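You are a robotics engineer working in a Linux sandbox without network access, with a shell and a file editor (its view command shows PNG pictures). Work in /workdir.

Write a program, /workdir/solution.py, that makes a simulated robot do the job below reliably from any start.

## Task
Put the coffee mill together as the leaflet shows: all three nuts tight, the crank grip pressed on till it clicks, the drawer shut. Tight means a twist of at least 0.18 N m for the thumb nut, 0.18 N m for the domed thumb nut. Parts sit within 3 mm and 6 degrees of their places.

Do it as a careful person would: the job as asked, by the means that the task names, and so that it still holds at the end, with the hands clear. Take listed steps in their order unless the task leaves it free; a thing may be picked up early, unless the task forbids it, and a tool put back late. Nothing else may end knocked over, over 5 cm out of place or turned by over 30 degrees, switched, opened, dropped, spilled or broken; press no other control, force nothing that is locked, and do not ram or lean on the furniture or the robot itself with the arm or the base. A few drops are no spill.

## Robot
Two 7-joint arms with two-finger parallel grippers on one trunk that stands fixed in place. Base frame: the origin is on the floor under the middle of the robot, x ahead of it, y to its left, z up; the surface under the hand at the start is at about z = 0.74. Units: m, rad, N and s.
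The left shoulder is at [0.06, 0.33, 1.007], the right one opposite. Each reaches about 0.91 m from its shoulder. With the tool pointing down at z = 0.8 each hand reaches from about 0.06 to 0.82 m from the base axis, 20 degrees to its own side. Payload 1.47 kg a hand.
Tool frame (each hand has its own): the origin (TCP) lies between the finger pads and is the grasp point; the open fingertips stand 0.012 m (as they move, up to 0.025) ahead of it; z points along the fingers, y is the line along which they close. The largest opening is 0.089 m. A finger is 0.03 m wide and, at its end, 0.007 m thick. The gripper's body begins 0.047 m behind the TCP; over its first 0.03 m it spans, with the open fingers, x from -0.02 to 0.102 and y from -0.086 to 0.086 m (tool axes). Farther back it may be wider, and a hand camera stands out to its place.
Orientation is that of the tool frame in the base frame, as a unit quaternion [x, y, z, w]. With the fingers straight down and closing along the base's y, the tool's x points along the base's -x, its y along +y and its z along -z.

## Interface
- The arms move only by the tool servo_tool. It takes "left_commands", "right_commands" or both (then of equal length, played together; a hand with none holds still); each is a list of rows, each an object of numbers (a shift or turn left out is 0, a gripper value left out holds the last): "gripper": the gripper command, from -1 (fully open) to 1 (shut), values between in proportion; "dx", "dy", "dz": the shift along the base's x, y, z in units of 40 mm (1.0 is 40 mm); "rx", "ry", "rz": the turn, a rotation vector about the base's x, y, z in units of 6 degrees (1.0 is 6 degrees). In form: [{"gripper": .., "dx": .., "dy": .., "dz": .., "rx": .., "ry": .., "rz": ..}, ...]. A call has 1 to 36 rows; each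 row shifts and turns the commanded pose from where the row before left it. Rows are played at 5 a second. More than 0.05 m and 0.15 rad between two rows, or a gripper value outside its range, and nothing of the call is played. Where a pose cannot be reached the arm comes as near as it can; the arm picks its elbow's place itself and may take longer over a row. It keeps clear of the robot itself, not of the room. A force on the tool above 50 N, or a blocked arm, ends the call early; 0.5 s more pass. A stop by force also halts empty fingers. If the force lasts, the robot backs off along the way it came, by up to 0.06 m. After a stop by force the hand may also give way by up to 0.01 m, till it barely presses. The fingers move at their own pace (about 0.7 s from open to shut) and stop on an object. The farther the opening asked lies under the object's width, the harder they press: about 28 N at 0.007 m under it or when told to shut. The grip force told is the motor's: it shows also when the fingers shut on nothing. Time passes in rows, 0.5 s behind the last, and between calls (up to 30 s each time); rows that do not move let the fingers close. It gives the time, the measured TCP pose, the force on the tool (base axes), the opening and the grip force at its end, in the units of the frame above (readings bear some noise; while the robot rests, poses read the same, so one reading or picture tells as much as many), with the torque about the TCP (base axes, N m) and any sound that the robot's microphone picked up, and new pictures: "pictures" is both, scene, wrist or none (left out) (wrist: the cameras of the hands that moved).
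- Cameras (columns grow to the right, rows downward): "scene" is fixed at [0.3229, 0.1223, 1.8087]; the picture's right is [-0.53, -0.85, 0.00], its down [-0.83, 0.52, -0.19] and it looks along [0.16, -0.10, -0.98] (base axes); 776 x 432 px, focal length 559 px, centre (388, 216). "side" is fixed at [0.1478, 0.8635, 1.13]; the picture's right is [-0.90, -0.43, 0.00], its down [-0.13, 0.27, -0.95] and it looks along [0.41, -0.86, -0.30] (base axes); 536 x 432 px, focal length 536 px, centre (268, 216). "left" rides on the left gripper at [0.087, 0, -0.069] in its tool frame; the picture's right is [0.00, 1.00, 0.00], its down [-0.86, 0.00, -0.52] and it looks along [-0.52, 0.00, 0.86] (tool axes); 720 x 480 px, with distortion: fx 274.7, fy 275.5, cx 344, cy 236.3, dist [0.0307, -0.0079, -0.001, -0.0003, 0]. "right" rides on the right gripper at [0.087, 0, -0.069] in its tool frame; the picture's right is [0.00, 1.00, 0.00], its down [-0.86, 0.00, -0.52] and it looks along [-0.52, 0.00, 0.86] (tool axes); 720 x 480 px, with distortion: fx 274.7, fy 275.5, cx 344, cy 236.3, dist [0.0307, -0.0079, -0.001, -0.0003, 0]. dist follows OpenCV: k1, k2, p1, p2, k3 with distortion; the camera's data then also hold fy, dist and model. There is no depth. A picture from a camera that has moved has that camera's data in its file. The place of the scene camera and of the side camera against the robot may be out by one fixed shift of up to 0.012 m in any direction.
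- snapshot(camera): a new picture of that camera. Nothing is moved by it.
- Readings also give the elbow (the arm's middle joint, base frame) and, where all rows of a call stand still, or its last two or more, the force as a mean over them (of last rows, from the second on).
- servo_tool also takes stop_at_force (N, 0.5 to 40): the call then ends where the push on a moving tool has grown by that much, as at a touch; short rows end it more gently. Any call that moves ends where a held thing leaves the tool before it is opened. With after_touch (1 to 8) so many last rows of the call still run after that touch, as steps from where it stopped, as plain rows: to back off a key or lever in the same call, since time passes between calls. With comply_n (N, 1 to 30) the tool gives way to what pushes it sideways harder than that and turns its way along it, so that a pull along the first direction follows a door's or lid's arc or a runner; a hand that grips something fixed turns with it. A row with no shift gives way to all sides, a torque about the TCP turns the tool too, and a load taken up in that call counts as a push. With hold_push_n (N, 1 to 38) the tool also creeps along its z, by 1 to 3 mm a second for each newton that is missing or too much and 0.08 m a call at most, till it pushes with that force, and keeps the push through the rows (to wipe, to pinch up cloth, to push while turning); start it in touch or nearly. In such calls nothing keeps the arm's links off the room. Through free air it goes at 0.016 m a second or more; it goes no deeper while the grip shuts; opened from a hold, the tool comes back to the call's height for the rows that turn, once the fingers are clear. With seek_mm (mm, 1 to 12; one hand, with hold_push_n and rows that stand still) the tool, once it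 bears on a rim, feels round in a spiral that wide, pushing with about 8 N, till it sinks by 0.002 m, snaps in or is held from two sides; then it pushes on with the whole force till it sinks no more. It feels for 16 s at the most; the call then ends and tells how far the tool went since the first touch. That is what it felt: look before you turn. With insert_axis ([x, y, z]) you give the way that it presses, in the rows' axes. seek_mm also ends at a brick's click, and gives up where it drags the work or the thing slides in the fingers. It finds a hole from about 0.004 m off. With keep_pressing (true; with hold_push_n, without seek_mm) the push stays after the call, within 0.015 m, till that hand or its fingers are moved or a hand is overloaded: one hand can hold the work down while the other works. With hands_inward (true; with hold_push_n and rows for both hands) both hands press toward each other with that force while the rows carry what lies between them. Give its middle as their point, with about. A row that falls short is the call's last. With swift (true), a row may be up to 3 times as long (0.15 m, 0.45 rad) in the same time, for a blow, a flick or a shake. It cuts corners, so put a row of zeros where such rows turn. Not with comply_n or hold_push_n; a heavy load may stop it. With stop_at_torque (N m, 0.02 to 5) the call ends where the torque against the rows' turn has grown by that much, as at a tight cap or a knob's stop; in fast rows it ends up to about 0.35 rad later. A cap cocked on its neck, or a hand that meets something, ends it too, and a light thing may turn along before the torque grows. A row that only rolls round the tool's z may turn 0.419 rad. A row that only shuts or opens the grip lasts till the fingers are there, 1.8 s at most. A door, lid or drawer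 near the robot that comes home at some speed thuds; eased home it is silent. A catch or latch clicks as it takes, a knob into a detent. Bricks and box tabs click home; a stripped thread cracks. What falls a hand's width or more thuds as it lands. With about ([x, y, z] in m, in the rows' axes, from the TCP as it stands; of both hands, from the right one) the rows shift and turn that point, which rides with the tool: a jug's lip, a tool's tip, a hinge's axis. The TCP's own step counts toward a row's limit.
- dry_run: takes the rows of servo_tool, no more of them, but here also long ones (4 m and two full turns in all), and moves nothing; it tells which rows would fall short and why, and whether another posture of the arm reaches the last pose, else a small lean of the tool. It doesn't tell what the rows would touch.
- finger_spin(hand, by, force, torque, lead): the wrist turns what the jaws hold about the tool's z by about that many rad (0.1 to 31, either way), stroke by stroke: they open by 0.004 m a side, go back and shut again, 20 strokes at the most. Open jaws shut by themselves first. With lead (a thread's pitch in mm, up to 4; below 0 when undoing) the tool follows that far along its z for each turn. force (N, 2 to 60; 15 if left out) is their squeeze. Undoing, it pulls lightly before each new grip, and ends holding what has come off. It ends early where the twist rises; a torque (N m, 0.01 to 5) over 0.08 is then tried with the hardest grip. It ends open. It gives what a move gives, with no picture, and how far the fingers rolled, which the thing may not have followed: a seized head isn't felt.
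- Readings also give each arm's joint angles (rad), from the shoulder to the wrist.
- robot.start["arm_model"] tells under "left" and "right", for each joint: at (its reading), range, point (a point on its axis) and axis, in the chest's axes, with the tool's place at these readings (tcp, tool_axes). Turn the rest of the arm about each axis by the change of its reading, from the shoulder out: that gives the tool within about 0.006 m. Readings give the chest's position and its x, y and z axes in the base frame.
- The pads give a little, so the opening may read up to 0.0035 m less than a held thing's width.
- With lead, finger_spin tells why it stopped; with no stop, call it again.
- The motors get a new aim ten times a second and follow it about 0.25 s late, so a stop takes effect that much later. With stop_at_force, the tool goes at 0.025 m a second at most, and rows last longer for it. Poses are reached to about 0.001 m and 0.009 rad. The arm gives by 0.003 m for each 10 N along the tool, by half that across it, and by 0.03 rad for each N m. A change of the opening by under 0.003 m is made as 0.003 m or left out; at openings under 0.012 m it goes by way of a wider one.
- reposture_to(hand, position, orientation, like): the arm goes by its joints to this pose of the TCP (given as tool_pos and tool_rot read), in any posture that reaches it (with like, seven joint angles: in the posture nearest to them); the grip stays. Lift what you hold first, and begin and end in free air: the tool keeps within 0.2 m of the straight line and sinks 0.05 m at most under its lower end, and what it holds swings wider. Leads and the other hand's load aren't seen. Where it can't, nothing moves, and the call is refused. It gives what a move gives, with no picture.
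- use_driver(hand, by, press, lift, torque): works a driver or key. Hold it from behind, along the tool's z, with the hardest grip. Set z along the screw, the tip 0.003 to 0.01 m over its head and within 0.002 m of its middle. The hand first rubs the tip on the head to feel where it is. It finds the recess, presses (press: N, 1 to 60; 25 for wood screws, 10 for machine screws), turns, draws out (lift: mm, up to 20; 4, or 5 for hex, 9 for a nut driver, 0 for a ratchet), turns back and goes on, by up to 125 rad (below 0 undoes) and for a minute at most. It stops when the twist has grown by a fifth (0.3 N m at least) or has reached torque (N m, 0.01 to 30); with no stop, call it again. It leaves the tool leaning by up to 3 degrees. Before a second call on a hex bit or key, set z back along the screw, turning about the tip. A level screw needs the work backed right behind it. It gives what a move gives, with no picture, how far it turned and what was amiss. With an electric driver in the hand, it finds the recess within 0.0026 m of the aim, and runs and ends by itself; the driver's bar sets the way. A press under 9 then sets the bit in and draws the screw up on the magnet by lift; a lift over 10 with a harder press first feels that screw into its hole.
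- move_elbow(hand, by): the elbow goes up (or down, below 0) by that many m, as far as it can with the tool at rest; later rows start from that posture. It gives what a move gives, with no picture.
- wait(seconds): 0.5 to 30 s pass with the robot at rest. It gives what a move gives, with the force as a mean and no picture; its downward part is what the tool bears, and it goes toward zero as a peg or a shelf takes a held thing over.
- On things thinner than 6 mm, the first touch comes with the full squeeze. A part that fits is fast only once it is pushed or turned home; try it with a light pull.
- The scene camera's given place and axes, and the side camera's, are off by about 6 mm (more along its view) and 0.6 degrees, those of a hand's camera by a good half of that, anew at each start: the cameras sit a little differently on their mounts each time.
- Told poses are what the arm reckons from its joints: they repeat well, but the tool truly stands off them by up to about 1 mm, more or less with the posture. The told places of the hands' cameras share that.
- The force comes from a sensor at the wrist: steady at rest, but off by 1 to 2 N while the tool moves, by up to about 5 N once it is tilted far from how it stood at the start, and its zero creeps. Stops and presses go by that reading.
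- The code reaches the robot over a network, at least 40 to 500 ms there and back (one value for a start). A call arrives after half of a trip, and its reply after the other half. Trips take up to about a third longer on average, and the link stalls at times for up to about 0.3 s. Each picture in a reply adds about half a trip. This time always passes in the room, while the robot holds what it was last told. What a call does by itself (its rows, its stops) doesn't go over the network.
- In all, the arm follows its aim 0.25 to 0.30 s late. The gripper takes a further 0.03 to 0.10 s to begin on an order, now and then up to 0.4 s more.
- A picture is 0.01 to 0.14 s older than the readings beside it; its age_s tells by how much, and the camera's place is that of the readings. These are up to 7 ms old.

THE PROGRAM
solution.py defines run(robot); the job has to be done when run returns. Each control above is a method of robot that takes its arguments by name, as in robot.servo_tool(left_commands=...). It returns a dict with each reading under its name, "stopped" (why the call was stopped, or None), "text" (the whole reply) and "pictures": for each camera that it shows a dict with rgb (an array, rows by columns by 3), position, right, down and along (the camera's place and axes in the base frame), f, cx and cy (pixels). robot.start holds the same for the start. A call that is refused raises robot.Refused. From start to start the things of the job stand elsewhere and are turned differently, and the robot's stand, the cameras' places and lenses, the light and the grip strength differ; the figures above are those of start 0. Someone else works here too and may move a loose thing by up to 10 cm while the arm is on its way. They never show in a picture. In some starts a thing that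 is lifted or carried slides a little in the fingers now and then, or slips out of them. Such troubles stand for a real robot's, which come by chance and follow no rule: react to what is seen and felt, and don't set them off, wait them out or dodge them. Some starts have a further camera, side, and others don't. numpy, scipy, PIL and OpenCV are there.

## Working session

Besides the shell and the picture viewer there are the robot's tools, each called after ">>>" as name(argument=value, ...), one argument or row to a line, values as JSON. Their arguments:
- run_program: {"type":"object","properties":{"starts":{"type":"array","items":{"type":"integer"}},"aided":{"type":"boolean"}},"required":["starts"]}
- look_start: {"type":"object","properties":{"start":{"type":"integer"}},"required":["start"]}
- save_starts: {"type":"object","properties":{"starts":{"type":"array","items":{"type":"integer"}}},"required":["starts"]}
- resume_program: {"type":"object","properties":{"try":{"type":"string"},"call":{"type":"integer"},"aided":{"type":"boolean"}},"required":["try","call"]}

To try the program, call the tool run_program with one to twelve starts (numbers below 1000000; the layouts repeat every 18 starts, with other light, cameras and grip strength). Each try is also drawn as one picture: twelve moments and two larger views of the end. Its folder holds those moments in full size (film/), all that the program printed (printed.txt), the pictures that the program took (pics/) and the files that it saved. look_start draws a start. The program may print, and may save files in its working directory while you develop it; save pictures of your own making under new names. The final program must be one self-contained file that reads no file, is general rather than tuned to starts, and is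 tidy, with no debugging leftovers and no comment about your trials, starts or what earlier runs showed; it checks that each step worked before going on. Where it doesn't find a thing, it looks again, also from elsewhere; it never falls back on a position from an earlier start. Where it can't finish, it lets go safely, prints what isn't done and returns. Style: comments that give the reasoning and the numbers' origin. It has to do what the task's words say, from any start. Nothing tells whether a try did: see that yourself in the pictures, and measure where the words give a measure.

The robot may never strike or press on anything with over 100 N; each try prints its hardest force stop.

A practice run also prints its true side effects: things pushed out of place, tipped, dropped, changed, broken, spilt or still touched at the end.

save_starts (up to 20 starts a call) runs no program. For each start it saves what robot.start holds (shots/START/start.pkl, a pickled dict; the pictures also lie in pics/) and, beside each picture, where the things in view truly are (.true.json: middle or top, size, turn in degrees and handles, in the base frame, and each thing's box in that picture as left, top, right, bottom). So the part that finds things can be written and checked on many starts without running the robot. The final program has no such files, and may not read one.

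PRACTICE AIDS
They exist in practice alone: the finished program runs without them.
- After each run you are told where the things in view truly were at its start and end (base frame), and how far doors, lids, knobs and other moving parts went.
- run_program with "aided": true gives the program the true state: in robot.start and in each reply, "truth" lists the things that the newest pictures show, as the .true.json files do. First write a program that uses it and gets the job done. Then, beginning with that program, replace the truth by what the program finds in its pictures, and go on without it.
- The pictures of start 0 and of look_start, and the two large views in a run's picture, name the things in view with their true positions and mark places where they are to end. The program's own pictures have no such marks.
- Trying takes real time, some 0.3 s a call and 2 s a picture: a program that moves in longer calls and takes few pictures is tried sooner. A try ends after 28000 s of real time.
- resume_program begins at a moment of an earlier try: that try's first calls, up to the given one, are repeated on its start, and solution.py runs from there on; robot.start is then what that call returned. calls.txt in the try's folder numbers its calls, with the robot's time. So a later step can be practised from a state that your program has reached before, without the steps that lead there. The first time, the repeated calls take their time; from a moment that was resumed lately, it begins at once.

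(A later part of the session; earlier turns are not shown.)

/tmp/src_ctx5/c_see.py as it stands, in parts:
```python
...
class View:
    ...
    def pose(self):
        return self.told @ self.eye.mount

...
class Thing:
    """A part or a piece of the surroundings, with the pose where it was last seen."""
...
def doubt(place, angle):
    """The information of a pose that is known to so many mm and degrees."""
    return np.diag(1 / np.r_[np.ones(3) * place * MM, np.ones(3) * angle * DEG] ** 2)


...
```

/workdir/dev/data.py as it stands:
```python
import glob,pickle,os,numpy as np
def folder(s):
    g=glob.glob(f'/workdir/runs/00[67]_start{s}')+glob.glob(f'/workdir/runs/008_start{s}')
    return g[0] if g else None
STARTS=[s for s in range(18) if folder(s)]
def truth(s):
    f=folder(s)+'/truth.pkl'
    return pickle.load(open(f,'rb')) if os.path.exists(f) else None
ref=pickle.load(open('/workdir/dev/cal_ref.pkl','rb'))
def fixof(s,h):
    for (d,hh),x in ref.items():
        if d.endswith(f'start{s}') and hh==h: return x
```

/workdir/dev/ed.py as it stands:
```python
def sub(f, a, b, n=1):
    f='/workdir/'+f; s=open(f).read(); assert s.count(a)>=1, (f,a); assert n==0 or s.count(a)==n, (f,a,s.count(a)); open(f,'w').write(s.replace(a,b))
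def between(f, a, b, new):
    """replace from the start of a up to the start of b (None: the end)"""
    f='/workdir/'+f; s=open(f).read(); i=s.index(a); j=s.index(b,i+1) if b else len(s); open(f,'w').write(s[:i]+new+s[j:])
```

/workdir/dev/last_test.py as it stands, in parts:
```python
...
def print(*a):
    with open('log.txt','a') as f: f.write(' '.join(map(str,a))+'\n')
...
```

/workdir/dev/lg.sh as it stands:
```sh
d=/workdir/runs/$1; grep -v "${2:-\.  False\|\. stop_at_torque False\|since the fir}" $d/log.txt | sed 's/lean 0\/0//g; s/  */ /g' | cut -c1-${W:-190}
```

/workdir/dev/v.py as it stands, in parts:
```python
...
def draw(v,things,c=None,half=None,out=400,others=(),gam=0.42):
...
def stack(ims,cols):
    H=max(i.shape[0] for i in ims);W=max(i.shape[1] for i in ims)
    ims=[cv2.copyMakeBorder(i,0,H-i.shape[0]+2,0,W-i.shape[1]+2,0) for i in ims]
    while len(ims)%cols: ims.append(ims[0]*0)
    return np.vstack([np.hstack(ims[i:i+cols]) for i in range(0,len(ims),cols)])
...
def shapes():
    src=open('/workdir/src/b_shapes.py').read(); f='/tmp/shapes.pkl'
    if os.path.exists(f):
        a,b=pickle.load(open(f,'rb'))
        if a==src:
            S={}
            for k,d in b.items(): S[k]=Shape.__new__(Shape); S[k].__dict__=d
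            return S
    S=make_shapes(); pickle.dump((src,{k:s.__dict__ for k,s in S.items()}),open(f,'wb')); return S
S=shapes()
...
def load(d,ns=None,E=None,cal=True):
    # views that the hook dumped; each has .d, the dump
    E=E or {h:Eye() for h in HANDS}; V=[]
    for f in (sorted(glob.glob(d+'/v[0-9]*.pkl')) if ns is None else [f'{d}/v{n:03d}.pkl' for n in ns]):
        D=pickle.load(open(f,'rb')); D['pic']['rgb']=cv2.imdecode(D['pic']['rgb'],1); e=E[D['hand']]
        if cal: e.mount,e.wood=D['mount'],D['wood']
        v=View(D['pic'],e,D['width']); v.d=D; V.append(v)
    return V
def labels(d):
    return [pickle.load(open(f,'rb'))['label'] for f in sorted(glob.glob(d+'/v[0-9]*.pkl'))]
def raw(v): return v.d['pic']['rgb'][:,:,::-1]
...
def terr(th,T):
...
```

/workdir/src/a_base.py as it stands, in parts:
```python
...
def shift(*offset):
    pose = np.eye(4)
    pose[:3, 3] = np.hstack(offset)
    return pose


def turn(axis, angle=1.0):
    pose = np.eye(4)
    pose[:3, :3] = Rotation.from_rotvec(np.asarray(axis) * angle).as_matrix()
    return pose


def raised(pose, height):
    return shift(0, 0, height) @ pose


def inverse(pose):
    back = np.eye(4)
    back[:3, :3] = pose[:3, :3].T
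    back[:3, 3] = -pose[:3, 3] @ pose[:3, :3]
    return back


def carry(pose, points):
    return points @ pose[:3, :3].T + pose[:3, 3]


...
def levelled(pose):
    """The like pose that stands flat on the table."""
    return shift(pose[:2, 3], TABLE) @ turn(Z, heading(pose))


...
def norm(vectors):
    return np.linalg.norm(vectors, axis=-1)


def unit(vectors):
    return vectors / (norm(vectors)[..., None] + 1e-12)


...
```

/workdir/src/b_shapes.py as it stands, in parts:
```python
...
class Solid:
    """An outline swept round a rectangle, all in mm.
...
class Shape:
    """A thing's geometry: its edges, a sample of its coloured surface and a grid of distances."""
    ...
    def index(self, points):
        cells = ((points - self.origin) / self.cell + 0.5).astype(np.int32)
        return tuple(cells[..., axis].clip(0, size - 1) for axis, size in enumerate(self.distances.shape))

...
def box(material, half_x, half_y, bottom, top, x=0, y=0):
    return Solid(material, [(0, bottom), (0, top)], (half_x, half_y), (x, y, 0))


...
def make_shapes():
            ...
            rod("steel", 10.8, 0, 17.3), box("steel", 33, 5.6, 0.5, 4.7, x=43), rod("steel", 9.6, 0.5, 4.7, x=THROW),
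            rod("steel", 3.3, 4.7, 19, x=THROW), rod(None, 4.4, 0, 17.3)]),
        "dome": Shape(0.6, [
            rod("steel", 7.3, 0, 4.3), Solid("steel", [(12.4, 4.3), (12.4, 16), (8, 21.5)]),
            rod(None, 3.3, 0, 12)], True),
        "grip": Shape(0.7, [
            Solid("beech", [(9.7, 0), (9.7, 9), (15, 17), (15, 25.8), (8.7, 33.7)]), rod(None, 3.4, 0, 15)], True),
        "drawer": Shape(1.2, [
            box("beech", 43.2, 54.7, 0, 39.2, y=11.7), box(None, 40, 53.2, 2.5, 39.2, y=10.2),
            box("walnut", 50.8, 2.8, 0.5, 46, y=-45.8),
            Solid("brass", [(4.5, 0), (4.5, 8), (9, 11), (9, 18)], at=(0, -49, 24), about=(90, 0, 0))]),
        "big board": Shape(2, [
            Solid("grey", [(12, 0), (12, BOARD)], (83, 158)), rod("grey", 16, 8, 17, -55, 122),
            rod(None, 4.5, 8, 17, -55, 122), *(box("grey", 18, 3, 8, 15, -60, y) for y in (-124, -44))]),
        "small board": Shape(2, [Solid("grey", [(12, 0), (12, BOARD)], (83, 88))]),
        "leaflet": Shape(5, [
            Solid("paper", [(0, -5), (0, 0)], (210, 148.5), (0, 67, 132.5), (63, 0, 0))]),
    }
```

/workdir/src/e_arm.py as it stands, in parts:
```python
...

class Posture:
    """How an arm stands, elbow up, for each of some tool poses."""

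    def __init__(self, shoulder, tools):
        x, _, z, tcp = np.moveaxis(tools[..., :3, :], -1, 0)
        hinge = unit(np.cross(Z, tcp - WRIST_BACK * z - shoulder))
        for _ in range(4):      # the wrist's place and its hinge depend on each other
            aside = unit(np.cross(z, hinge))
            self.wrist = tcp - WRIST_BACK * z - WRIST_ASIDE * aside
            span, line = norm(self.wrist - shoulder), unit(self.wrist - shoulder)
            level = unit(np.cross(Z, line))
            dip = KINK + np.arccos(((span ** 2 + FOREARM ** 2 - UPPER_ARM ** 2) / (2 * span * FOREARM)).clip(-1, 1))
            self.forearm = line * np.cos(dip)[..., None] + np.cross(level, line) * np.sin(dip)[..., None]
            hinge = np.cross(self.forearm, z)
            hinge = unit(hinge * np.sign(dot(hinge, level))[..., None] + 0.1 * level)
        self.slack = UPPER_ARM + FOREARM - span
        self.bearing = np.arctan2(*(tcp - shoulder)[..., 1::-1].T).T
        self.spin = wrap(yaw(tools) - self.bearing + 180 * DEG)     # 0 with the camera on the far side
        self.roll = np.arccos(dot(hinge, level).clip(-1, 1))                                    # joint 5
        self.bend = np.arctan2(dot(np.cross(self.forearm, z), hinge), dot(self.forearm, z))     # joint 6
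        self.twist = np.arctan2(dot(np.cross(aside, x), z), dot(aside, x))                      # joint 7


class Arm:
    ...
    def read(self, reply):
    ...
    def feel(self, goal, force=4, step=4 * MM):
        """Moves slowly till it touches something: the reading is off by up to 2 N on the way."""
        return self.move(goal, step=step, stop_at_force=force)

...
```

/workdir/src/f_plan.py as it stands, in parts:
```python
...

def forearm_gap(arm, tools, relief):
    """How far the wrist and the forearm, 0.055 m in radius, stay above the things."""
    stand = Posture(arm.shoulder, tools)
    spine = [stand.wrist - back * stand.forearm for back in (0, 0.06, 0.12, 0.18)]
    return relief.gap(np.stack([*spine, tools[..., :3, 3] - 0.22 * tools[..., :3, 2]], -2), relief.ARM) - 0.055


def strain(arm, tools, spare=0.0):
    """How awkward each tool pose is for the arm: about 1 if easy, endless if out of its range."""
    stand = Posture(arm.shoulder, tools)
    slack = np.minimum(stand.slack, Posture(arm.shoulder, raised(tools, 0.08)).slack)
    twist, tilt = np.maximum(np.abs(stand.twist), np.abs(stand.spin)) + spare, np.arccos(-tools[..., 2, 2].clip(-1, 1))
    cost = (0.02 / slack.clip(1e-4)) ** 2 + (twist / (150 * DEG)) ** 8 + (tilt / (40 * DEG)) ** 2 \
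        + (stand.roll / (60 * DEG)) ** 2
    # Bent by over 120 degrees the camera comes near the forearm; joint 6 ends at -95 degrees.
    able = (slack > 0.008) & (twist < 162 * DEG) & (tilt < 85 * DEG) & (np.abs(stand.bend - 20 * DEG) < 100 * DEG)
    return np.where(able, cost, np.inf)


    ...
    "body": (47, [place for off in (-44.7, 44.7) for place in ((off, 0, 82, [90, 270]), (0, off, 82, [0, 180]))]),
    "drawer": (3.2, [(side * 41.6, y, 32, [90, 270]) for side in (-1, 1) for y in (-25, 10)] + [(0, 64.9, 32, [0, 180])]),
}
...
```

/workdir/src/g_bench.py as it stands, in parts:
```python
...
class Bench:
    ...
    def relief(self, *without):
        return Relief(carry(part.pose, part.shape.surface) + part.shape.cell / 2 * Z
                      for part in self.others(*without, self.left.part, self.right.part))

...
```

>>> resume_program(
  try="029_start27",
  call=570,
  aided=true,
)

```text
start 27: the program ran to its end; ended at 1208 s after 3 calls; force stops 0; side effects: none; picture: runs/030_start27/film.png
truly, at the start (base frame, m): coffee mill body middle [0.547, 0.199, 0.791], turned -89.0 degrees; burr spindle middle [0.389, 0.068, 0.8], turned 18.0 degrees; ring burr middle [0.612, 0.048, 0.758], turned 160.0 degrees; red hopper middle [0.536, -0.174, 0.772], turned -90.0 degrees; white bush middle [0.493, 0.329, 0.749], turned -11.0 degrees; thrust washer middle [0.493, -0.077, 0.752], turned 87.0 degrees; crank middle [0.497, 0.017, 0.757], turned 95.0 degrees; grounds drawer middle [0.624, 0.527, 0.772], turned -151.0 degrees; thumb nut middle [0.631, 0.344, 0.751], turned 76.0 degrees; thumb nut middle [0.577, 0.404, 0.756], turned 111.0 degrees; domed thumb nut middle [0.37, -0.055, 0.751], turned -135.0 degrees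; crank grip middle [0.594, -0.071, 0.765], turned -7.0 degrees; grey drying board middle [0.508, -0.084, 0.748], turned -90.0 degrees
truly, at the end (base frame, m): coffee mill body middle [0.503, 0.188, 0.791], turned -165.0 degrees; burr spindle middle [0.502, 0.189, 0.864], turned 69.0 degrees; ring burr middle [0.503, 0.188, 0.824], turned -46.0 degrees; red hopper middle [0.503, 0.189, 0.85], turned 16.0 degrees; thrust washer middle [0.503, 0.189, 0.89], turned 106.0 degrees; crank middle [0.461, 0.179, 0.902], turned -167.0 degrees; grounds drawer middle [0.624, 0.527, 0.772], turned -151.0 degrees; thumb nut middle [0.539, 0.252, 0.839], turned -37.0 degrees; thumb nut middle [0.466, 0.124, 0.839], turned -21.0 degrees; domed thumb nut middle [0.37, -0.055, 0.751], turned -135.0 degrees; crank grip middle [0.594, -0.071, 0.765], turned -7.0 degrees; grey drying board middle [0.508, -0.084, 0.748], turned -90.0 degrees; red napkin middle [0.658, -0.372, 0.761], its own corners [[0.663, -0.352, 0.741], [0.754, -0.396, 0.742], [0.721, -0.29, 0.741], [0.557, -0.334, 0.741]], 33% lying open
{'stopped': 'stopped in row 8 (left hand): the arm was blocked (forearm on something outside); the commanded pose is now the measured one', 't': 1207.1, 'left_tool_pos': [0.3944, -0.0506, 0.836], 'left_tool_rot': [-0.137, 0.818, -0.127, -0.544], 'left_wrist_force': [-0.6, 0.6, -0.3], 'left_ft_torque': [-0.05, 0.0, 0.09], 'left_gripper_width': 0.0391, 'left_gripper_force': 0.0, 'left_joint angles': [-0.269, 1.358, 1.19, 1.459, -0.119, 1.504, -1.979], 'left_elbow': [0.3531, 0.36, 1.0501], 'right_tool_pos': [0.34, -0.44, 1.0399], 'right_tool_rot': [0.82, 0.572, 0.001, 0.001], 'right_wrist_force': [-0.9, 1.3, 1.0], 'right_ft_torque': [-0.17, -0.15, 0.01], 'right_gripper_width': 0.0887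, 'right_gripper_force': 0.1, 'right_joint angles': [-0.354, -0.618, -0.016, 2.382, -0.009, 1.375, -1.583], 'right_elbow': [-0.0591, -0.2871, 1.276], "left joints allow a turn about the tool's z of": [1.396, -5.585], 'the left forearm leant on something, up to 55 N': '', 'chest position': [0.0003, -0.0001, 1.0069], 'chest axes': [[1.0, 0.0, -0.0002], [0.0, 1.0, 0.0], [0.0002, 0.0, 1.0]], 'hardest press of base, trunk or arm so far': '54 N', 'stops so far': 1, 'stopped in row 8 (left hand)': 'the arm was blocked (forearm on something outside); the commanded pose is now the measured one'}
```

```bash
cd /workdir; ls runs/030_start27/pics; python - <<'E'
import cv2,glob,numpy as np
fs=sorted(glob.glob('/workdir/runs/030_start27/pics/*.png')); ims=[cv2.imread(f) for f in fs if 'left' not in f and 'right' not in f][-2:]
cv2.imwrite('/workdir/view/a.png',np.hstack([cv2.resize(i,None,fx=1.2,fy=1.2) for i in ims]))
E
```

```text
622_scene.json
622_scene.png
623_side.json
623_side.png
624_left.json
624_left.png
```

View /workdir/view/a.png

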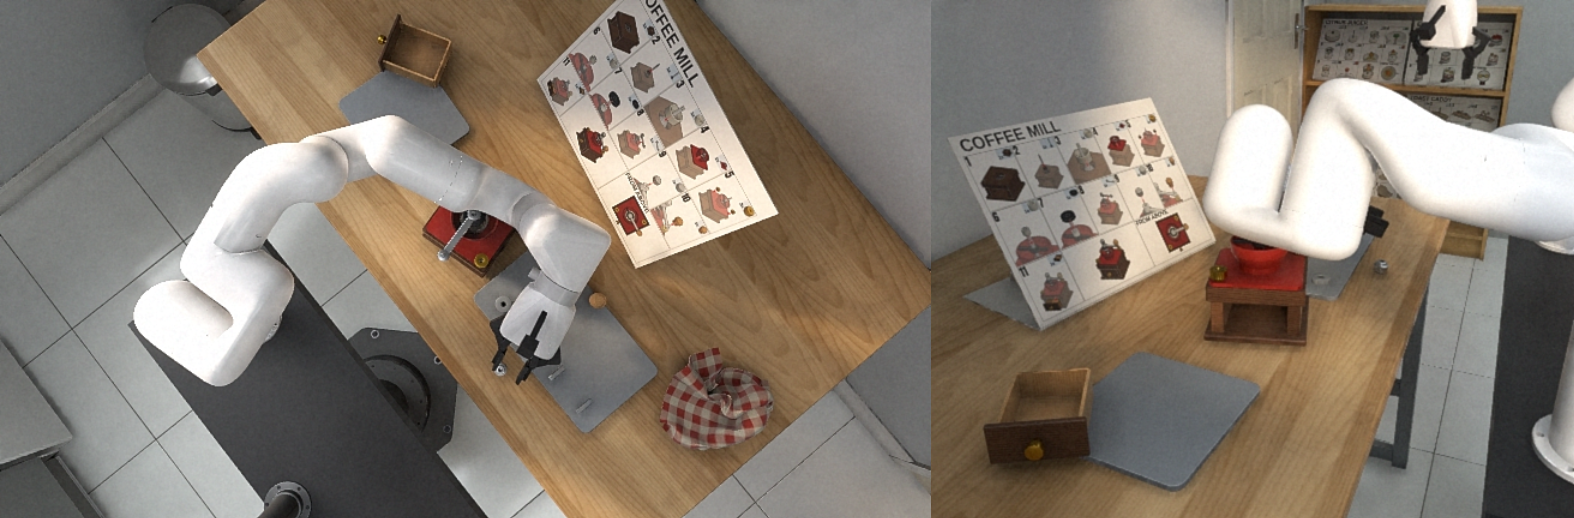

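```bash
cd /workdir; cat > /tmp/t1.py <<'E'
exec(open('/workdir/dev/v.py').read())
np.set_printoptions(precision=3,suppress=True)
s=pickle.load(open('/workdir/shots/0/start.pkl','rb')); M=s['arm_model']['left']
q=np.array([-0.269, 1.358, 1.19, 1.459, -0.119, 1.504, -1.979])
T=shift(0,0,1.007); pts=[];axs=[]
for k in range(7):
    p,a=np.array(M['point'][k]),np.array(M['axis'][k])
    pts.append(carry(T,p)); axs.append(T[:3,:3]@a)
    T=T@shift(p)@turn(a,q[k]-M['at'][k])@shift(-p)
for p,a in zip(pts,axs): print(p,a)
print(carry(T,np.array(M['tcp'])))
tool=shift(0.3944, -0.0506, 0.836)@turn(Rotation.from_quat([-0.137, 0.818, -0.127, -0.544]).as_rotvec())
for dz in (0,-0.08):
    P=Posture(SHOULDER,raised(tool,dz)); print(P.__dict__)
top=np.array([0.503,0.189,0.9235]); w=pts[5]; f=axs[4]; h=axs[5]
d=top-w; print('along',d@f,'hinge',d@h,'third',d@np.cross(f,h))
E
python /tmp/t1.py
```

```text
[0.06  0.33  1.007] [ 0.  0. -1.]
[0.06  0.33  1.007] [-0.266  0.964  0.   ]
[0.336 0.406 1.069] [-0.942 -0.26  -0.211]
[0.353 0.36  1.05 ] [ 0.09   0.41  -0.907]
[0.569 0.1   0.954] [-0.425  0.84   0.337]
[0.569 0.1   0.954] [ 0.197  0.45  -0.871]
[0.523 0.003 0.893] [0.853 0.36  0.378]
[ 0.395 -0.051  0.837]
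{'wrist': array([0.567, 0.069, 0.986]), 'forearm': array([ 0.673, -0.346, -0.654]), 'slack': np.float64(0.07826181738009952), 'bearing': np.float64(-0.8499238463533709), 'spin': np.float64(-1.959785724295445), 'roll': np.float64(0.7404996577069249), 'bend': np.float64(1.779364522197501), 'twist': np.float64(2.585461648083549)}
{'wrist': array([0.568, 0.065, 0.909]), 'forearm': array([ 0.609, -0.318, -0.727]), 'slack': np.float64(0.06772711111152963), 'bearing': np.float64(-0.8499238463533709), 'spin': np.float64(-1.959785724295445), 'roll': np.float64(0.7339601045406665), 'bend': np.float64(1.7055474134846942), 'twist': np.float64(2.652003961255239)}
along 0.09232567035203383 hinge 0.053382240042866035 third 0.04158095897194451
```

```bash
cd /workdir; cat dev/ed.py; cat > /tmp/e.py <<'E'
exec(open('/workdir/dev/ed.py').read())
between('e_arm', 'class Posture:', '        self.slack = UPPER_ARM', '''class Posture:
    """How an arm stands for each of some tool poses.

    The robot picks the elbow's place itself. It lies between straight up and, with swivel, in
    one plane with the shoulder and the tool's axis, where joint 5 needn't turn.
    """

    def __init__(self, shoulder, tools, swivel=False):
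        def facing(axis, way):
            return unit(axis * np.sign(dot(axis, way))[..., None] + 0.1 * way)

        x, _, z, tcp = np.moveaxis(tools[..., :3, :], -1, 0)
        self.hinge = unit(np.cross(Z, tcp - WRIST_BACK * z - shoulder))
        for _ in range(4):      # the wrist's place and its hinge depend on each other
            aside = unit(np.cross(z, self.hinge))
            self.wrist = tcp - WRIST_BACK * z - WRIST_ASIDE * aside
            span, line = norm(self.wrist - shoulder), unit(self.wrist - shoulder)
            elbow = facing(swivel * np.cross(line, z), unit(np.cross(Z, line)))
            dip = KINK + np.arccos(((span ** 2 + FOREARM ** 2 - UPPER_ARM ** 2) / (2 * span * FOREARM)).clip(-1, 1))
            self.forearm = line * np.cos(dip)[..., None] + np.cross(elbow, line) * np.sin(dip)[..., None]
            self.hinge = facing(np.cross(self.forearm, z), elbow)
''')
sub('e_arm','np.arccos(dot(hinge, level).clip(-1, 1))                                    # joint 5','np.arccos(dot(self.hinge, elbow).clip(-1, 1))                                    # joint 5')
sub('e_arm','np.arctan2(dot(np.cross(self.forearm, z), hinge), dot(self.forearm, z))     # joint 6','np.arctan2(dot(np.cross(self.forearm, z), self.hinge), dot(self.forearm, z))     # joint 6')
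sub('e_arm','dot(aside, x))                      # joint 7','dot(aside, x))                           # joint 7')
between('f_plan','def forearm_gap','def strain','''def forearm_gap(arm, tools, relief):
    """How far the wrist and the forearm stay above the things.

    They are 0.055 m in radius, and the forearm's last part bulges 0.06 m along the wrist's hinge.
    """
    spine = [tools[..., :3, 3] - 0.22 * tools[..., :3, 2]]
    for swivel in (False, True):
        stand = Posture(arm.shoulder, tools, swivel)
        spine += [stand.wrist - back * stand.forearm + bulge * stand.hinge
                  for back, bulge in ((0, 0), (0.06, 0), (0.12, 0), (0.18, 0), (0.24, 0), (0, 0.06), (0.07, 0.06))]
    return relief.gap(np.stack(spine, -2), relief.ARM) - 0.055


''')
E
python /tmp/e.py; cat >> /tmp/t1.py <<'E'
P=Posture(SHOULDER,tool,True); print(P.__dict__)
E
python /tmp/t1.py | tail -4
```

```text
def sub(f, a, b, n=1):
    f='/workdir/'+f; s=open(f).read(); assert s.count(a)>=1, (f,a); assert n==0 or s.count(a)==n, (f,a,s.count(a)); open(f,'w').write(s.replace(a,b))
def between(f, a, b, new):
    """replace from the start of a up to the start of b (None: the end)"""
    f='/workdir/'+f; s=open(f).read(); i=s.index(a); j=s.index(b,i+1) if b else len(s); open(f,'w').write(s[:i]+new+s[j:])
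[ 0.395 -0.051  0.837]
{'wrist': array([0.567, 0.069, 0.986]), 'forearm': array([ 0.673, -0.346, -0.654]), 'slack': np.float64(0.07826181738009952), 'bearing': np.float64(-0.8499238463533709), 'spin': np.float64(-1.959785724295445), 'roll': np.float64(0.7404996577069249), 'bend': np.float64(1.779364522197501), 'twist': np.float64(2.585461648083549)}
{'wrist': array([0.568, 0.065, 0.909]), 'forearm': array([ 0.609, -0.318, -0.727]), 'slack': np.float64(0.06772711111152963), 'bearing': np.float64(-0.8499238463533709), 'spin': np.float64(-1.959785724295445), 'roll': np.float64(0.7339601045406665), 'bend': np.float64(1.7055474134846942), 'twist': np.float64(2.652003961255239)}
along 0.09232567035203383 hinge 0.053382240042866035 third 0.04158095897194451Traceback (most recent call last):
  File "/tmp/e.py", line 2, in <module>
    between('e_arm', 'class Posture:', '        self.slack = UPPER_ARM', '''class Posture:
    ~~~~~~~^^^^^^^^^^^^^^^^^^^^^^^^^^^^^^^^^^^^^^^^^^^^^^^^^^^^^^^^^^^^^^^^^^^^^^^^^^^^^^^
        """How an arm stands for each of some tool poses.
        ^^^^^^^^^^^^^^^^^^^^^^^^^^^^^^^^^^^^^^^^^^^^^^^^^
    ...<18 lines>...
                self.hinge = facing(np.cross(self.forearm, z), elbow)
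                ^^^^^^^^^^^^^^^^^^^^^^^^^^^^^^^^^^^^^^^^^^^^^^^^^^^^^
    ''')
    ^^^^
  File "<string>", line 5, in between
FileNotFoundError: [Errno 2] No such file or directory: '/workdir/e_arm'
Traceback (most recent call last):
  File "/tmp/t1.py", line 17, in <module>
    P=Posture(SHOULDER,tool,True); print(P.__dict__)
TypeError: Posture.__init__() takes 3 positional arguments but 4 were given
```

```bash
cd /workdir; cat > dev/ed.py <<'E'
def _f(f): return '/workdir/' + (f if '/' in f else f'src/{f}.py')
def sub(f, a, b, n=1):
    f=_f(f); s=open(f).read(); assert s.count(a)>=1, (f,a); assert n==0 or s.count(a)==n, (f,a,s.count(a)); open(f,'w').write(s.replace(a,b))
def between(f, a, b, new):
    """replace from the start of a up to the start of b (None: the end)"""
    f=_f(f); s=open(f).read(); i=s.index(a); j=s.index(b,i+1) if b else len(s); open(f,'w').write(s[:i]+new+s[j:])
E
rm -rf /tmp/src_ctx6; cp -r src /tmp/src_ctx6; python /tmp/e.py; python /tmp/t1.py | tail -1
cat > /tmp/t2.py <<'E'
exec(open('/workdir/dev/v.py').read())
ims=[]
for s in (20,21,27,18):
    d=f'/workdir/runs/029_start{s}'; L=labels(d); ns=[i for i,l in enumerate(L) if l==('seated','drawer')][:2]
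    V=load(d,ns); D=pickle.load(open(d+'/state12.pkl','rb'))
    body=Thing('body',S['body'],[p for k,p in V[-1].d['things'] if k=='body'][0]); b0=[p for k,p in D['things'] if k=='body'][0]
    body.riders=[Thing(k,S[k],body.pose@inverse(b0)@p) for k,p in D['riders']]
    fit([body],V,(),(3,1.5,0.8),LEVEL)
    dr=Thing('drawer',S['drawer'],body.pose@shift(0,-0.0212,0.013))
    print(s,ns,terr(dr,V[0].d['truth'])[1],terr(body,V[0].d['truth'])[1])
    for v in V: ims.append(draw(v,[dr],others=body.parts,out=380))
cv2.imwrite('/workdir/view/a.png',stack(ims,4))
E
python /tmp/t2.py
```

```text
{'hinge': array([ 0.134,  0.56 , -0.818]), 'wrist': array([0.568, 0.095, 0.961]), 'forearm': array([ 0.446, -0.771, -0.454]), 'slack': np.float64(0.08762719347769543), 'bearing': np.float64(-0.8499238463533709), 'spin': np.float64(-1.959785724295445), 'roll': np.float64(0.0722917077476624), 'bend': np.float64(1.5060361273662295), 'twist': np.float64(2.1144466889411513)}
20 [122, 123] (np.float64(1.692220083545451), 0.44135624393666717) (np.float64(1.2324532427199695), 0.44135624393666717)
21 [166, 167] (np.float64(0.869627385282868), -0.34920073039839394) (np.float64(0.410732931512185), -0.34920073039839394)
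27 [147, 148] (np.float64(1.201801853891141), 0.4027658175235729) (np.float64(0.727854776906764), 0.4027658175235729)
18 [118, 119] (np.float64(1.0832826630980745), -0.2905624655731742) (np.float64(0.2995053650269456), -0.2905624655731742)
```

View /workdir/view/a.png

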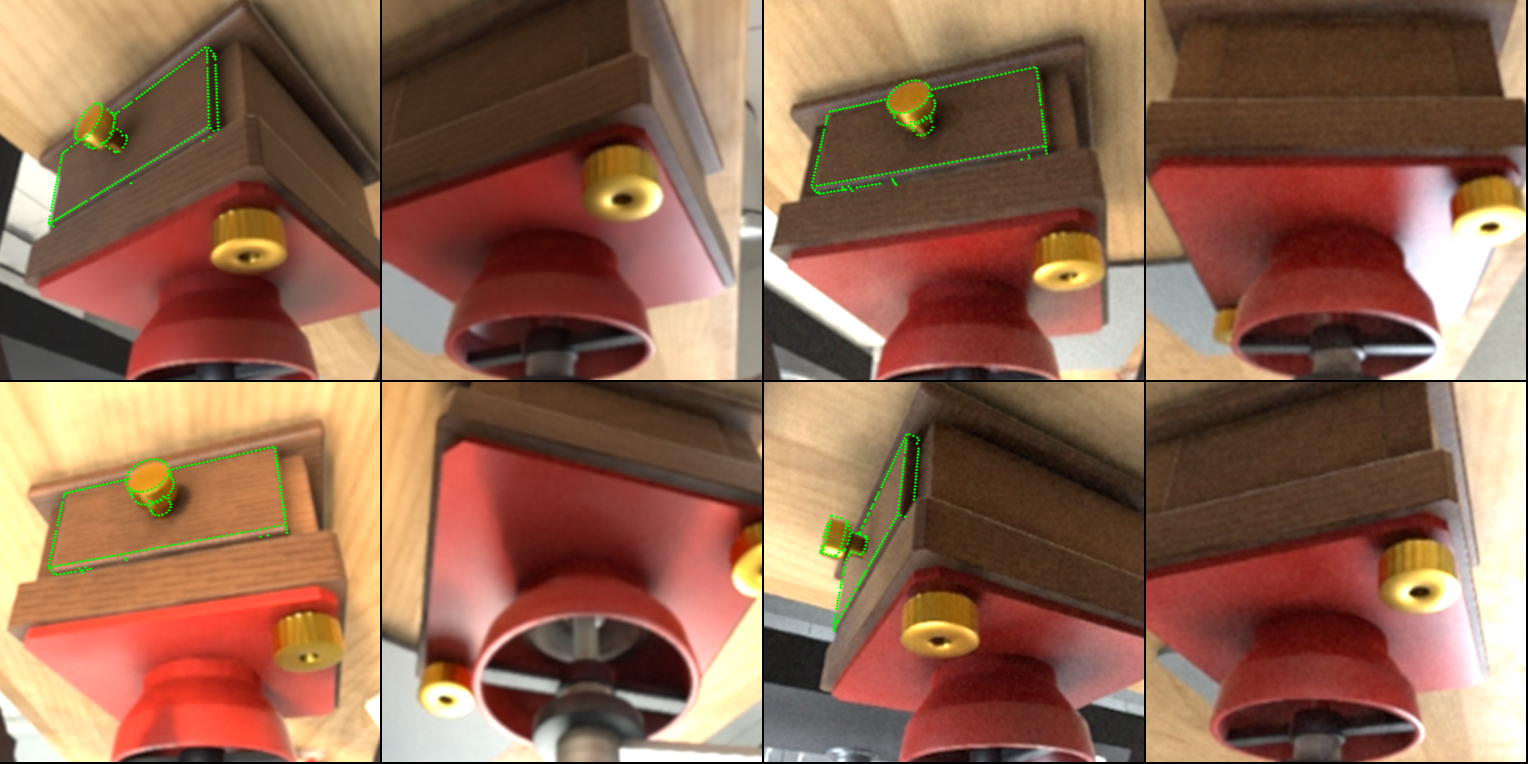

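```bash
cd /workdir; for s in 21 27 20 18 23 32; do echo == $s; grep -v hardest runs/029_start$s/log.txt | sed -n '/STEP 12/,$p' | grep -v "seated\|isn't shut" | sed 's/lean 0\/0//g; s/  */ /g; s/stop_at_force/sf/' | cut -c1-130 | head -16; done
```

```text
== 21
[785 1786s] STEP 12 put the drawer in cpu 542
[791 1800s] close drawer 0.39 err [ 0. -0.2 -1.1] yaw -0.2
[792 1800s] plan drawer l t0 s-79 > l t0 s58 0+0+0
[801 1823s] picked w 3.9 F [-0.1 0.3 -0.1]
[806 1832s] . sf True [ 0.4 -0.3 -21.8] z 779.8 yaw -135 F [-0.4 0.4 1.3] Tz -0.02 w 3.9
[808 1834s] put [660.8 160.2 740. ] lean 0 held 0.36 [ 1.6 0.3 -4. ] [ 1.2 -1.4 0.3]
[815 1848s] close drawer 0.35 err [-0.9 -0.1 -1.6] lean 1/0 yaw -0.0
[816 1848s] plan drawer l t0 s-25 > l t0 s106 1+2+0
[827 1868s] picked w 3.9 F [ 0. 0.3 -0.1]
[837 1886s] . sf True [ 0.6 -20.5 -0.3] z 803.0 yaw -89 F [-0.2 1.2 0.1] Tz -0.1 w 3.9
[840 1890s] . sf True [ 1. -16. 0.7] z 803.5 yaw -89 F [-0.2 1.8 0.4] Tz -0.13 w 3.9
[846 1897s] . sf True [ 1. -19.3 0.2] z 803.9 yaw -88 F [0.2 0.5 0. ] Tz -0.02 w 3.9
[852 1903s] . sf True [ 0.9 -16. 0.4] z 803.3 yaw -89 F [0.1 0.7 0. ] Tz -0.03 w 3.9
[858 1910s] . sf True [ 0.8 -18.8 1.3] z 803.6 yaw -88 F [ 0.2 1.7 -0.3] Tz 0.01 w 3.9
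[859 1911s] TROUBLE in install_drawer the drawer doesn't go into its slot
[883 1966s] . sf True [ 0.1 0. -4.1] z 799.6 yaw -89 F [0.2 0.7 0.9] Tz -0.03 w 3.9
== 27
[877 1734s] STEP 12 put the drawer in cpu 205
[883 1749s] close drawer 0.43 err [ 0.1 -0.4 -1.6] yaw -0.0
[884 1749s] plan drawer l t0 s97 > l t0 s110 1+2+0
[893 1770s] picked w 4.0 F [-0.3 0.7 -1.4]
[906 1792s] . sf True [ 4.2 -20.8 -0.4] z 802.2 yaw -75 F [-0.8 0.7 -0.9] Tz -0.06 w 4.0
[910 1797s] . sf True [ 5.3 -18. -0.1] z 802.0 yaw -76 F [-0.8 0.6 -0.8] Tz -0.04 w 4.0
[913 1802s] . sf True [ 6.1 -19.1 -0.4] z 801.9 yaw -75 F [-0.2 1.5 -1. ] Tz 0.01 w 4.0
[918 1808s] . sf True [ 5. -17.1 -0.1] z 802.2 yaw -76 F [-0.8 1.6 -0.7] Tz -0.11 w 4.0
[924 1815s] . sf True [ 4.7 -16.4 0.1] z 802.9 yaw -75 F [-0.4 1.3 -0.8] Tz 0.02 w 4.0
[925 1816s] TROUBLE in install_drawer the drawer doesn't go into its slot
[946 1870s] . sf True [ 0.7 -0.1 -3.4] z 800.0 yaw -74 F [-0.6 0.2 -0.2] Tz -0.01 w 4.0
[961 1895s] . sf True [ 18.3 -63. 0.3] z 793.0 yaw -74 F [-0.7 1. -0.3] Tz 0.01 w 0.0
[988 1949s] . sf True [ 16.8 -60.7 0.6] z 792.5 yaw -75 F [-0.7 1.3 -0.2] Tz 0.02 w 0.0
[1001 1971s] END cpu 216
== 20
[721 1473s] STEP 12 put the drawer in cpu 187
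[727 1492s] close drawer 0.51 err [ 0.4 -0.5 -2.8] lean 1/0 yaw 0.3
[728 1492s] plan drawer l t0 s11 > l t0 s112 1+2+0
[736 1510s] picked w 3.9 F [ 0.1 0.2 -1. ]
[749 1534s] . sf True [ 0.3 0.3 -3.7] z 801.7 yaw -79 F [0.3 0.5 0.2] Tz 0.02 w 3.9
[761 1557s] . sf True [ 13. -63.6 -0.4] z 791.6 yaw -79 F [-0.1 1.3 0.5] Tz 0.01 w 0.0
[787 1616s] . sf True [ 12.9 -60.9 0.1] z 791.7 yaw -79 F [-0.3 1.1 0.4] Tz 0.02 w 0.0
[818 1676s] . sf True [ 11.8 -60.3 0.1] z 792.4 yaw -78 F [-0.6 1.4 0.5] Tz 0.01 w 0.0
[846 1742s] . sf True [ 12.1 -63.5 0.2] z 792.1 yaw -79 F [0.1 1.5 0.4] Tz -0.01 w 0.0
[873 1797s] . sf True [ 13.5 -62.8 -0.1] z 792.3 yaw -78 F [0.3 1.4 0.3] Tz -0.03 w 0.0
[899 1852s] . sf True [ 12.9 -60.8 0.3] z 792.0 yaw -79 F [0.2 1.7 0.1] Tz -0.05 w 0.0
[911 1873s] END cpu 205
== 18
[708 1430s] STEP 12 put the drawer in cpu 195
[714 1445s] close drawer 0.47 err [ 0.2 -0.7 -1.8] yaw 0.2
[715 1445s] plan drawer l t0 s60 > l t0 s108 1+2+0
[721 1460s] picked w 3.9 F [ 0. 0.5 -0.8]
[729 1475s] . sf True [ 1.5 -21.5 0.3] z 801.9 yaw -88 F [ 0.4 1.1 -1.2] Tz -0.04 w 3.9
[733 1481s] . sf True [ 0.4 -17.8 0.2] z 800.6 yaw -88 F [-0.4 2. -0.4] Tz -0.17 w 3.9
[740 1493s] . sf True [ 0.5 -0.3 -2.1] z 799.3 yaw -88 F [ 0.1 -0.1 0.3] Tz 0.0 w 3.9
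[752 1516s] . sf True [ 4.5 -65.2 0.4] z 792.7 yaw -87 F [-0.6 1. -0.1] Tz 0.02 w 0.0
[766 1544s] END cpu 202
== 23
[793 1629s] STEP 12 put the drawer in cpu 276
[799 1648s] close drawer 0.44 err [ 0.2 -0.6 -2.4] yaw -0.7
[800 1648s] plan drawer l t0 s135 > l t0 s128 2+2+0
[813 1673s] picked w 4.1 F [ 0.1 1. -0.7]
[823 1694s] . sf True [ 0. -0.2 -5. ] z 798.2 yaw -55 F [0.1 0.8 0.2] Tz 0.0 w 4.1
[834 1715s] . sf True [ 35.4 -53.5 -0.4] z 791.0 yaw -55 F [-0.1 2.7 -0.1] Tz -0.05 w 0.0
[847 1740s] END cpu 283
== 32
[792 1744s] STEP 12 put the drawer in cpu 244
[798 1764s] close drawer 0.42 err [-1.4 -1.7 -1.9] lean 1/0 yaw 0.6
[799 1764s] plan drawer l t0 s3 > l t0 s129 1+2+0
[807 1783s] picked w 3.9 F [ 0.1 0.6 -1.6]
[821 1810s] . sf True [ 0.1 0.2 -4.6] z 801.2 yaw -70 F [ 0.1 0.7 -0.2] Tz 0.02 w 3.9
[834 1835s] . sf True [ 21.8 -62.6 0.5] z 793.1 yaw -70 F [-0.2 0.9 -0.8] Tz 0.01 w 0.0
[847 1860s] END cpu 251
```

```bash
cd /workdir; cat > /tmp/t2.py <<'E'
exec(open('/workdir/dev/v.py').read())
def mk(w=43.2,h=39.2,L=66.4,wall=3.2,fh=46):
    return Shape(1.2, [box("beech", w, (L+43)/2, 0, h, y=(L-43)/2), box(None, w-wall, (L-wall+43)/2, 2.5, h, y=(L-wall-43)/2),
            box("walnut", 50.8, 2.8, 0.5, fh, y=-45.8), Solid("brass", [(4.5, 0), (4.5, 8), (9, 11), (9, 18)], at=(0, -49, 24), about=(90, 0, 0))])
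sets=[]
for s in (20,21,27,18,23,32):
    d=f'/workdir/runs/029_start{s}'; L=labels(d); ns=[i for i,l in enumerate(L) if l==('locate','drawer')][-3:]
    V=load(d,ns+[ns[-1]+1]); p=[p for k,p in V[-1].d['things'] if k=='drawer'][0]; sets.append((V[:3],p))
print([t for t in V[0].d['truth'] if 'drawer' in t['name']])
def ev(**k):
    sh=mk(**k); r=[]
    for V,p in sets:
        t=Thing('drawer',sh,p); r.append(fit([t],V,(),(2,1,0.7),doubt(3,3)))
    print(k,round(sum(r)),np.round(r))
for w in (42.7,43.2,43.7,44.2,44.7): ev(w=w)
for h in (38.2,40.2,41.2): ev(w=43.7,h=h)
for L in (65.4,67.4): ev(w=43.7,L=L)
for wall in (2.6,4): ev(w=43.7,wall=wall)
for fh in (45,47,48): ev(w=43.7,fh=fh)
E
python /tmp/t2.py
```

```text
[{'name': 'grounds drawer', 'centre': [0.615, 0.406, 0.772], 'size': [0.102, 0.134, 0.048], 'yaw': 96.0, 'tilt': 0, 'foot_top_z': [0.748, 0.796]}]
{'w': 42.7} 1629 [212. 273. 290. 307. 301. 246.]
{'w': 43.2} 1819 [259. 278. 377. 322. 325. 258.]
{'w': 43.7} 1842 [266. 308. 414. 295. 302. 257.]
{'w': 44.2} 1689 [233. 299. 366. 261. 278. 252.]
{'w': 44.7} 1322 [187. 245. 237. 198. 229. 226.]
{'w': 43.7, 'h': 38.2} 2185 [339. 361. 446. 375. 347. 318.]
{'w': 43.7, 'h': 40.2} 1504 [171. 262. 357. 236. 283. 196.]
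{'w': 43.7, 'h': 41.2} 1272 [147. 262. 293. 167. 266. 137.]
{'w': 43.7, 'L': 65.4} 1890 [241. 300. 448. 302. 326. 273.]
{'w': 43.7, 'L': 67.4} 1654 [261. 298. 346. 238. 286. 225.]
{'w': 43.7, 'wall': 2.6} 1503 [228. 226. 323. 241. 234. 249.]
{'w': 43.7, 'wall': 4} 1607 [192. 286. 370. 266. 287. 206.]
{'w': 43.7, 'fh': 45} 1783 [251. 335. 400. 256. 307. 234.]
{'w': 43.7, 'fh': 47} 2030 [300. 362. 432. 339. 322. 275.]
{'w': 43.7, 'fh': 48} 2087 [312. 369. 456. 345. 332. 274.]
```

```bash
cd /workdir; cat > /tmp/t2.py <<'E'
exec(open('/workdir/dev/v.py').read())
def mk(w,h,L,wall,fh,fb,kz,fl,fy,fw):
    return Shape(1.2, [box("beech", w, (L-fy)/2, 0, h, y=(L+fy)/2), box(None, w-wall, (L-wall-fy)/2, fl, h, y=(L-wall+fy)/2),
            box("walnut", fw, (fy+48.7)/2, fb, fh, y=(fy-48.7)/2), Solid("brass", [(4.5, 0), (4.5, 8), (9, 11), (9, 18)], at=(0, -49, kz), about=(90, 0, 0))])
sets=[]
for s in (20,21,27,18,23,32):
    d=f'/workdir/runs/029_start{s}'; L=labels(d); ns=[i for i,l in enumerate(L) if l==('locate','drawer')][-3:]
    V=load(d,ns+[ns[-1]+1]); p=[p for k,p in V[-1].d['things'] if k=='drawer'][0]; t=[t for t in V[0].d['truth'] if 'drawer' in t['name']][0]
    p=levelled(p); p[2,3]=0.748 if t['foot_top_z'][0]>0.745 else 0.74; sets.append((V[:3],p)); print(t['foot_top_z'],t['tilt'])
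def ev(k):
    sh=mk(**k); r=[]
    for V,p in sets:
        t=Thing('drawer',sh,p); r.append(fit([t],V,(),(2,1,0.7),doubt((3,3,0.4),(0.3,0.3,3))))
    return sum(r)
P=dict(w=43.6,h=38.5,L=66,wall=3.2,fh=47.8,fb=0.3,kz=24,fl=2.5,fy=-43,fw=50.8); best=ev(P); print(best)
for st in (0.8,0.4):
  for k in P:
    for sg in (1,-1):
        imp=False
        while True:
            Q=dict(P); Q[k]=round(Q[k]+sg*st,2); e=ev(Q)
            if e>best: best,P,imp=e,Q,True
            else: break
        if imp: break
  print(round(best),P)
E
time python /tmp/t2.py; W=230 sh dev/lg.sh 029_start24 | head -12; sed -n '/truly/p' runs/029_start24/printed.txt | head -2
```

```text
[0.748, 0.796] 0
[0.74, 0.788] 0
[0.748, 0.796] 0
[0.748, 0.796] 0
[0.748, 0.796] 0
[0.748, 0.796] 0
2331.5146875752826
2478 {'w': 43.6, 'h': 37.7, 'L': 65.2, 'wall': 3.2, 'fh': 47.0, 'fb': 0.3, 'kz': 24.8, 'fl': 2.5, 'fy': -43, 'fw': 50.8}
2489 {'w': 43.6, 'h': 37.3, 'L': 65.2, 'wall': 3.2, 'fh': 47.0, 'fb': 0.3, 'kz': 24.8, 'fl': 2.5, 'fy': -43, 'fw': 50.8}
[0 0s] STEP 0 find the parts cpu 6
[34 104s] close spindle 0.31 err [ 1.1 -0.6 0.2] lean 101/101
[41 122s] close dome 0.40 err [ 1. -0.5 -0.4] 
[50 149s] close bush 0.38 err [ 1.1 0.3 -0.8] lean 90/90
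[50 149s] survey body [720. 201. 791.] | hopper [ 668. -176. 772.] | leaflet [953. 272. 871.] | big board [642. -86. 748.] | small board [665. 443. 744.] | drawer [745. 530. 771.] | ring [755. 27. 756.] | washer [654. -55. 752.] |
[50 149s] STEP 1 stand the body ready cpu 117
[56 164s] mill [719.4 201.1] err [ 1.4 0.1 -0.1] yaw 0.2
[56 164s] STEP 2 fit the spindle cpu 118
[63 178s] close spindle 0.32 err [ 1.7 0. -0.8] lean 101/101
[64 178s] plan spindle l t30 s-83 > l t75 s110 3+7+6
[78 213s] picked w 9.2 F [ 0. -0.3 -1.4]
[81 222s] TROUBLE in sight the body is no longer where it was
real	0m32.783s
user	0m31.882s
sys	0m1.177s
```

```bash
cd /workdir; cat > /tmp/e.py <<'E'
exec(open('/workdir/dev/ed.py').read())
sub('b_shapes','''box("beech", 43.2, 54.7, 0, 39.2, y=11.7), box(None, 40, 53.2, 2.5, 39.2, y=10.2),
            box("walnut", 50.8, 2.8, 0.5, 46, y=-45.8),''','''box("beech", 43.6, 54.2, 0, 37.8, y=11.2), box(None, 40.4, 52.6, 2.5, 37.8, y=9.6),
            box("walnut", 50.8, 2.8, 0.3, 47.5, y=-45.8),''')
sub('b_shapes','at=(0, -49, 24)','at=(0, -49, 24.8)')
sub('f_plan','[(side * 41.6, y, 32, [90, 270]) for side in (-1, 1) for y in (-25, 10)] + [(0, 64.9, 32, [0, 180])]','[(side * 42, y, 31, [90, 270]) for side in (-1, 1) for y in (-25, 10)] + [(0, 63.8, 31, [0, 180])]')
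E
python /tmp/e.py; cat > /tmp/t3.py <<'E'
exec(open('/workdir/dev/v.py').read())
ims=[]
for s in (24,28):
    D=pickle.load(open(f'/workdir/runs/029_start{s}/state01.pkl','rb'))
    im=np.zeros((*MAP.shape[:2],3),np.uint8); im[D['top']]=(90,90,90); im[D['bare']]=(90,160,200)
    for k,p in D['things']:
        c=((carry(p,S[k].skin)-MAP[0,0])/MAP_CELL+.5).astype(int); ok=(c[:,0]<im.shape[0])&(c[:,1]<im.shape[1])&(c[:,:2]>=0).all(1); im[c[ok,0],c[ok,1]]=(255,0,0) if 'board' in k else (0,0,255)
    for r in (0.53,0.64): im[np.abs(norm(MAP[...,:2]-SHOULDER[:2])-r)<0.0015]=(0,255,0)
    im[np.abs(norm(MAP[...,:2]-SHOULDER[:2]*(1,-1))-0.75)<0.0015]=(0,255,255)
    ims.append(cv2.resize(im[::-1,::-1],None,fx=1.6,fy=1.6))
cv2.imwrite('/workdir/view/a.png',np.hstack(ims))
E
python /tmp/t3.py
```

```text
(no output)
```

View /workdir/view/a.png

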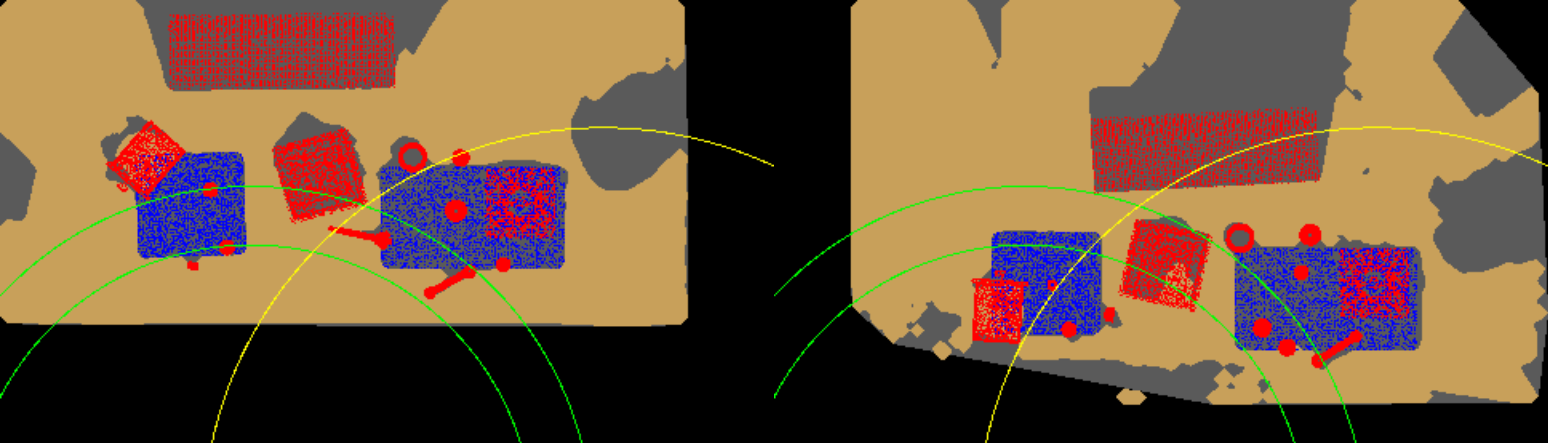

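```bash
cd /workdir; cat > /tmp/t3.py <<'E'
exec(open('/workdir/dev/v.py').read())
V=load('/workdir/runs/029_start28',range(12))
ims=[cv2.resize(raw(v),None,fx=0.5,fy=0.5,interpolation=cv2.INTER_AREA) for v in V]
cv2.imwrite('/workdir/view/a.png',stack(ims,4))
E
python /tmp/t3.py
```

```text
(no output)
```

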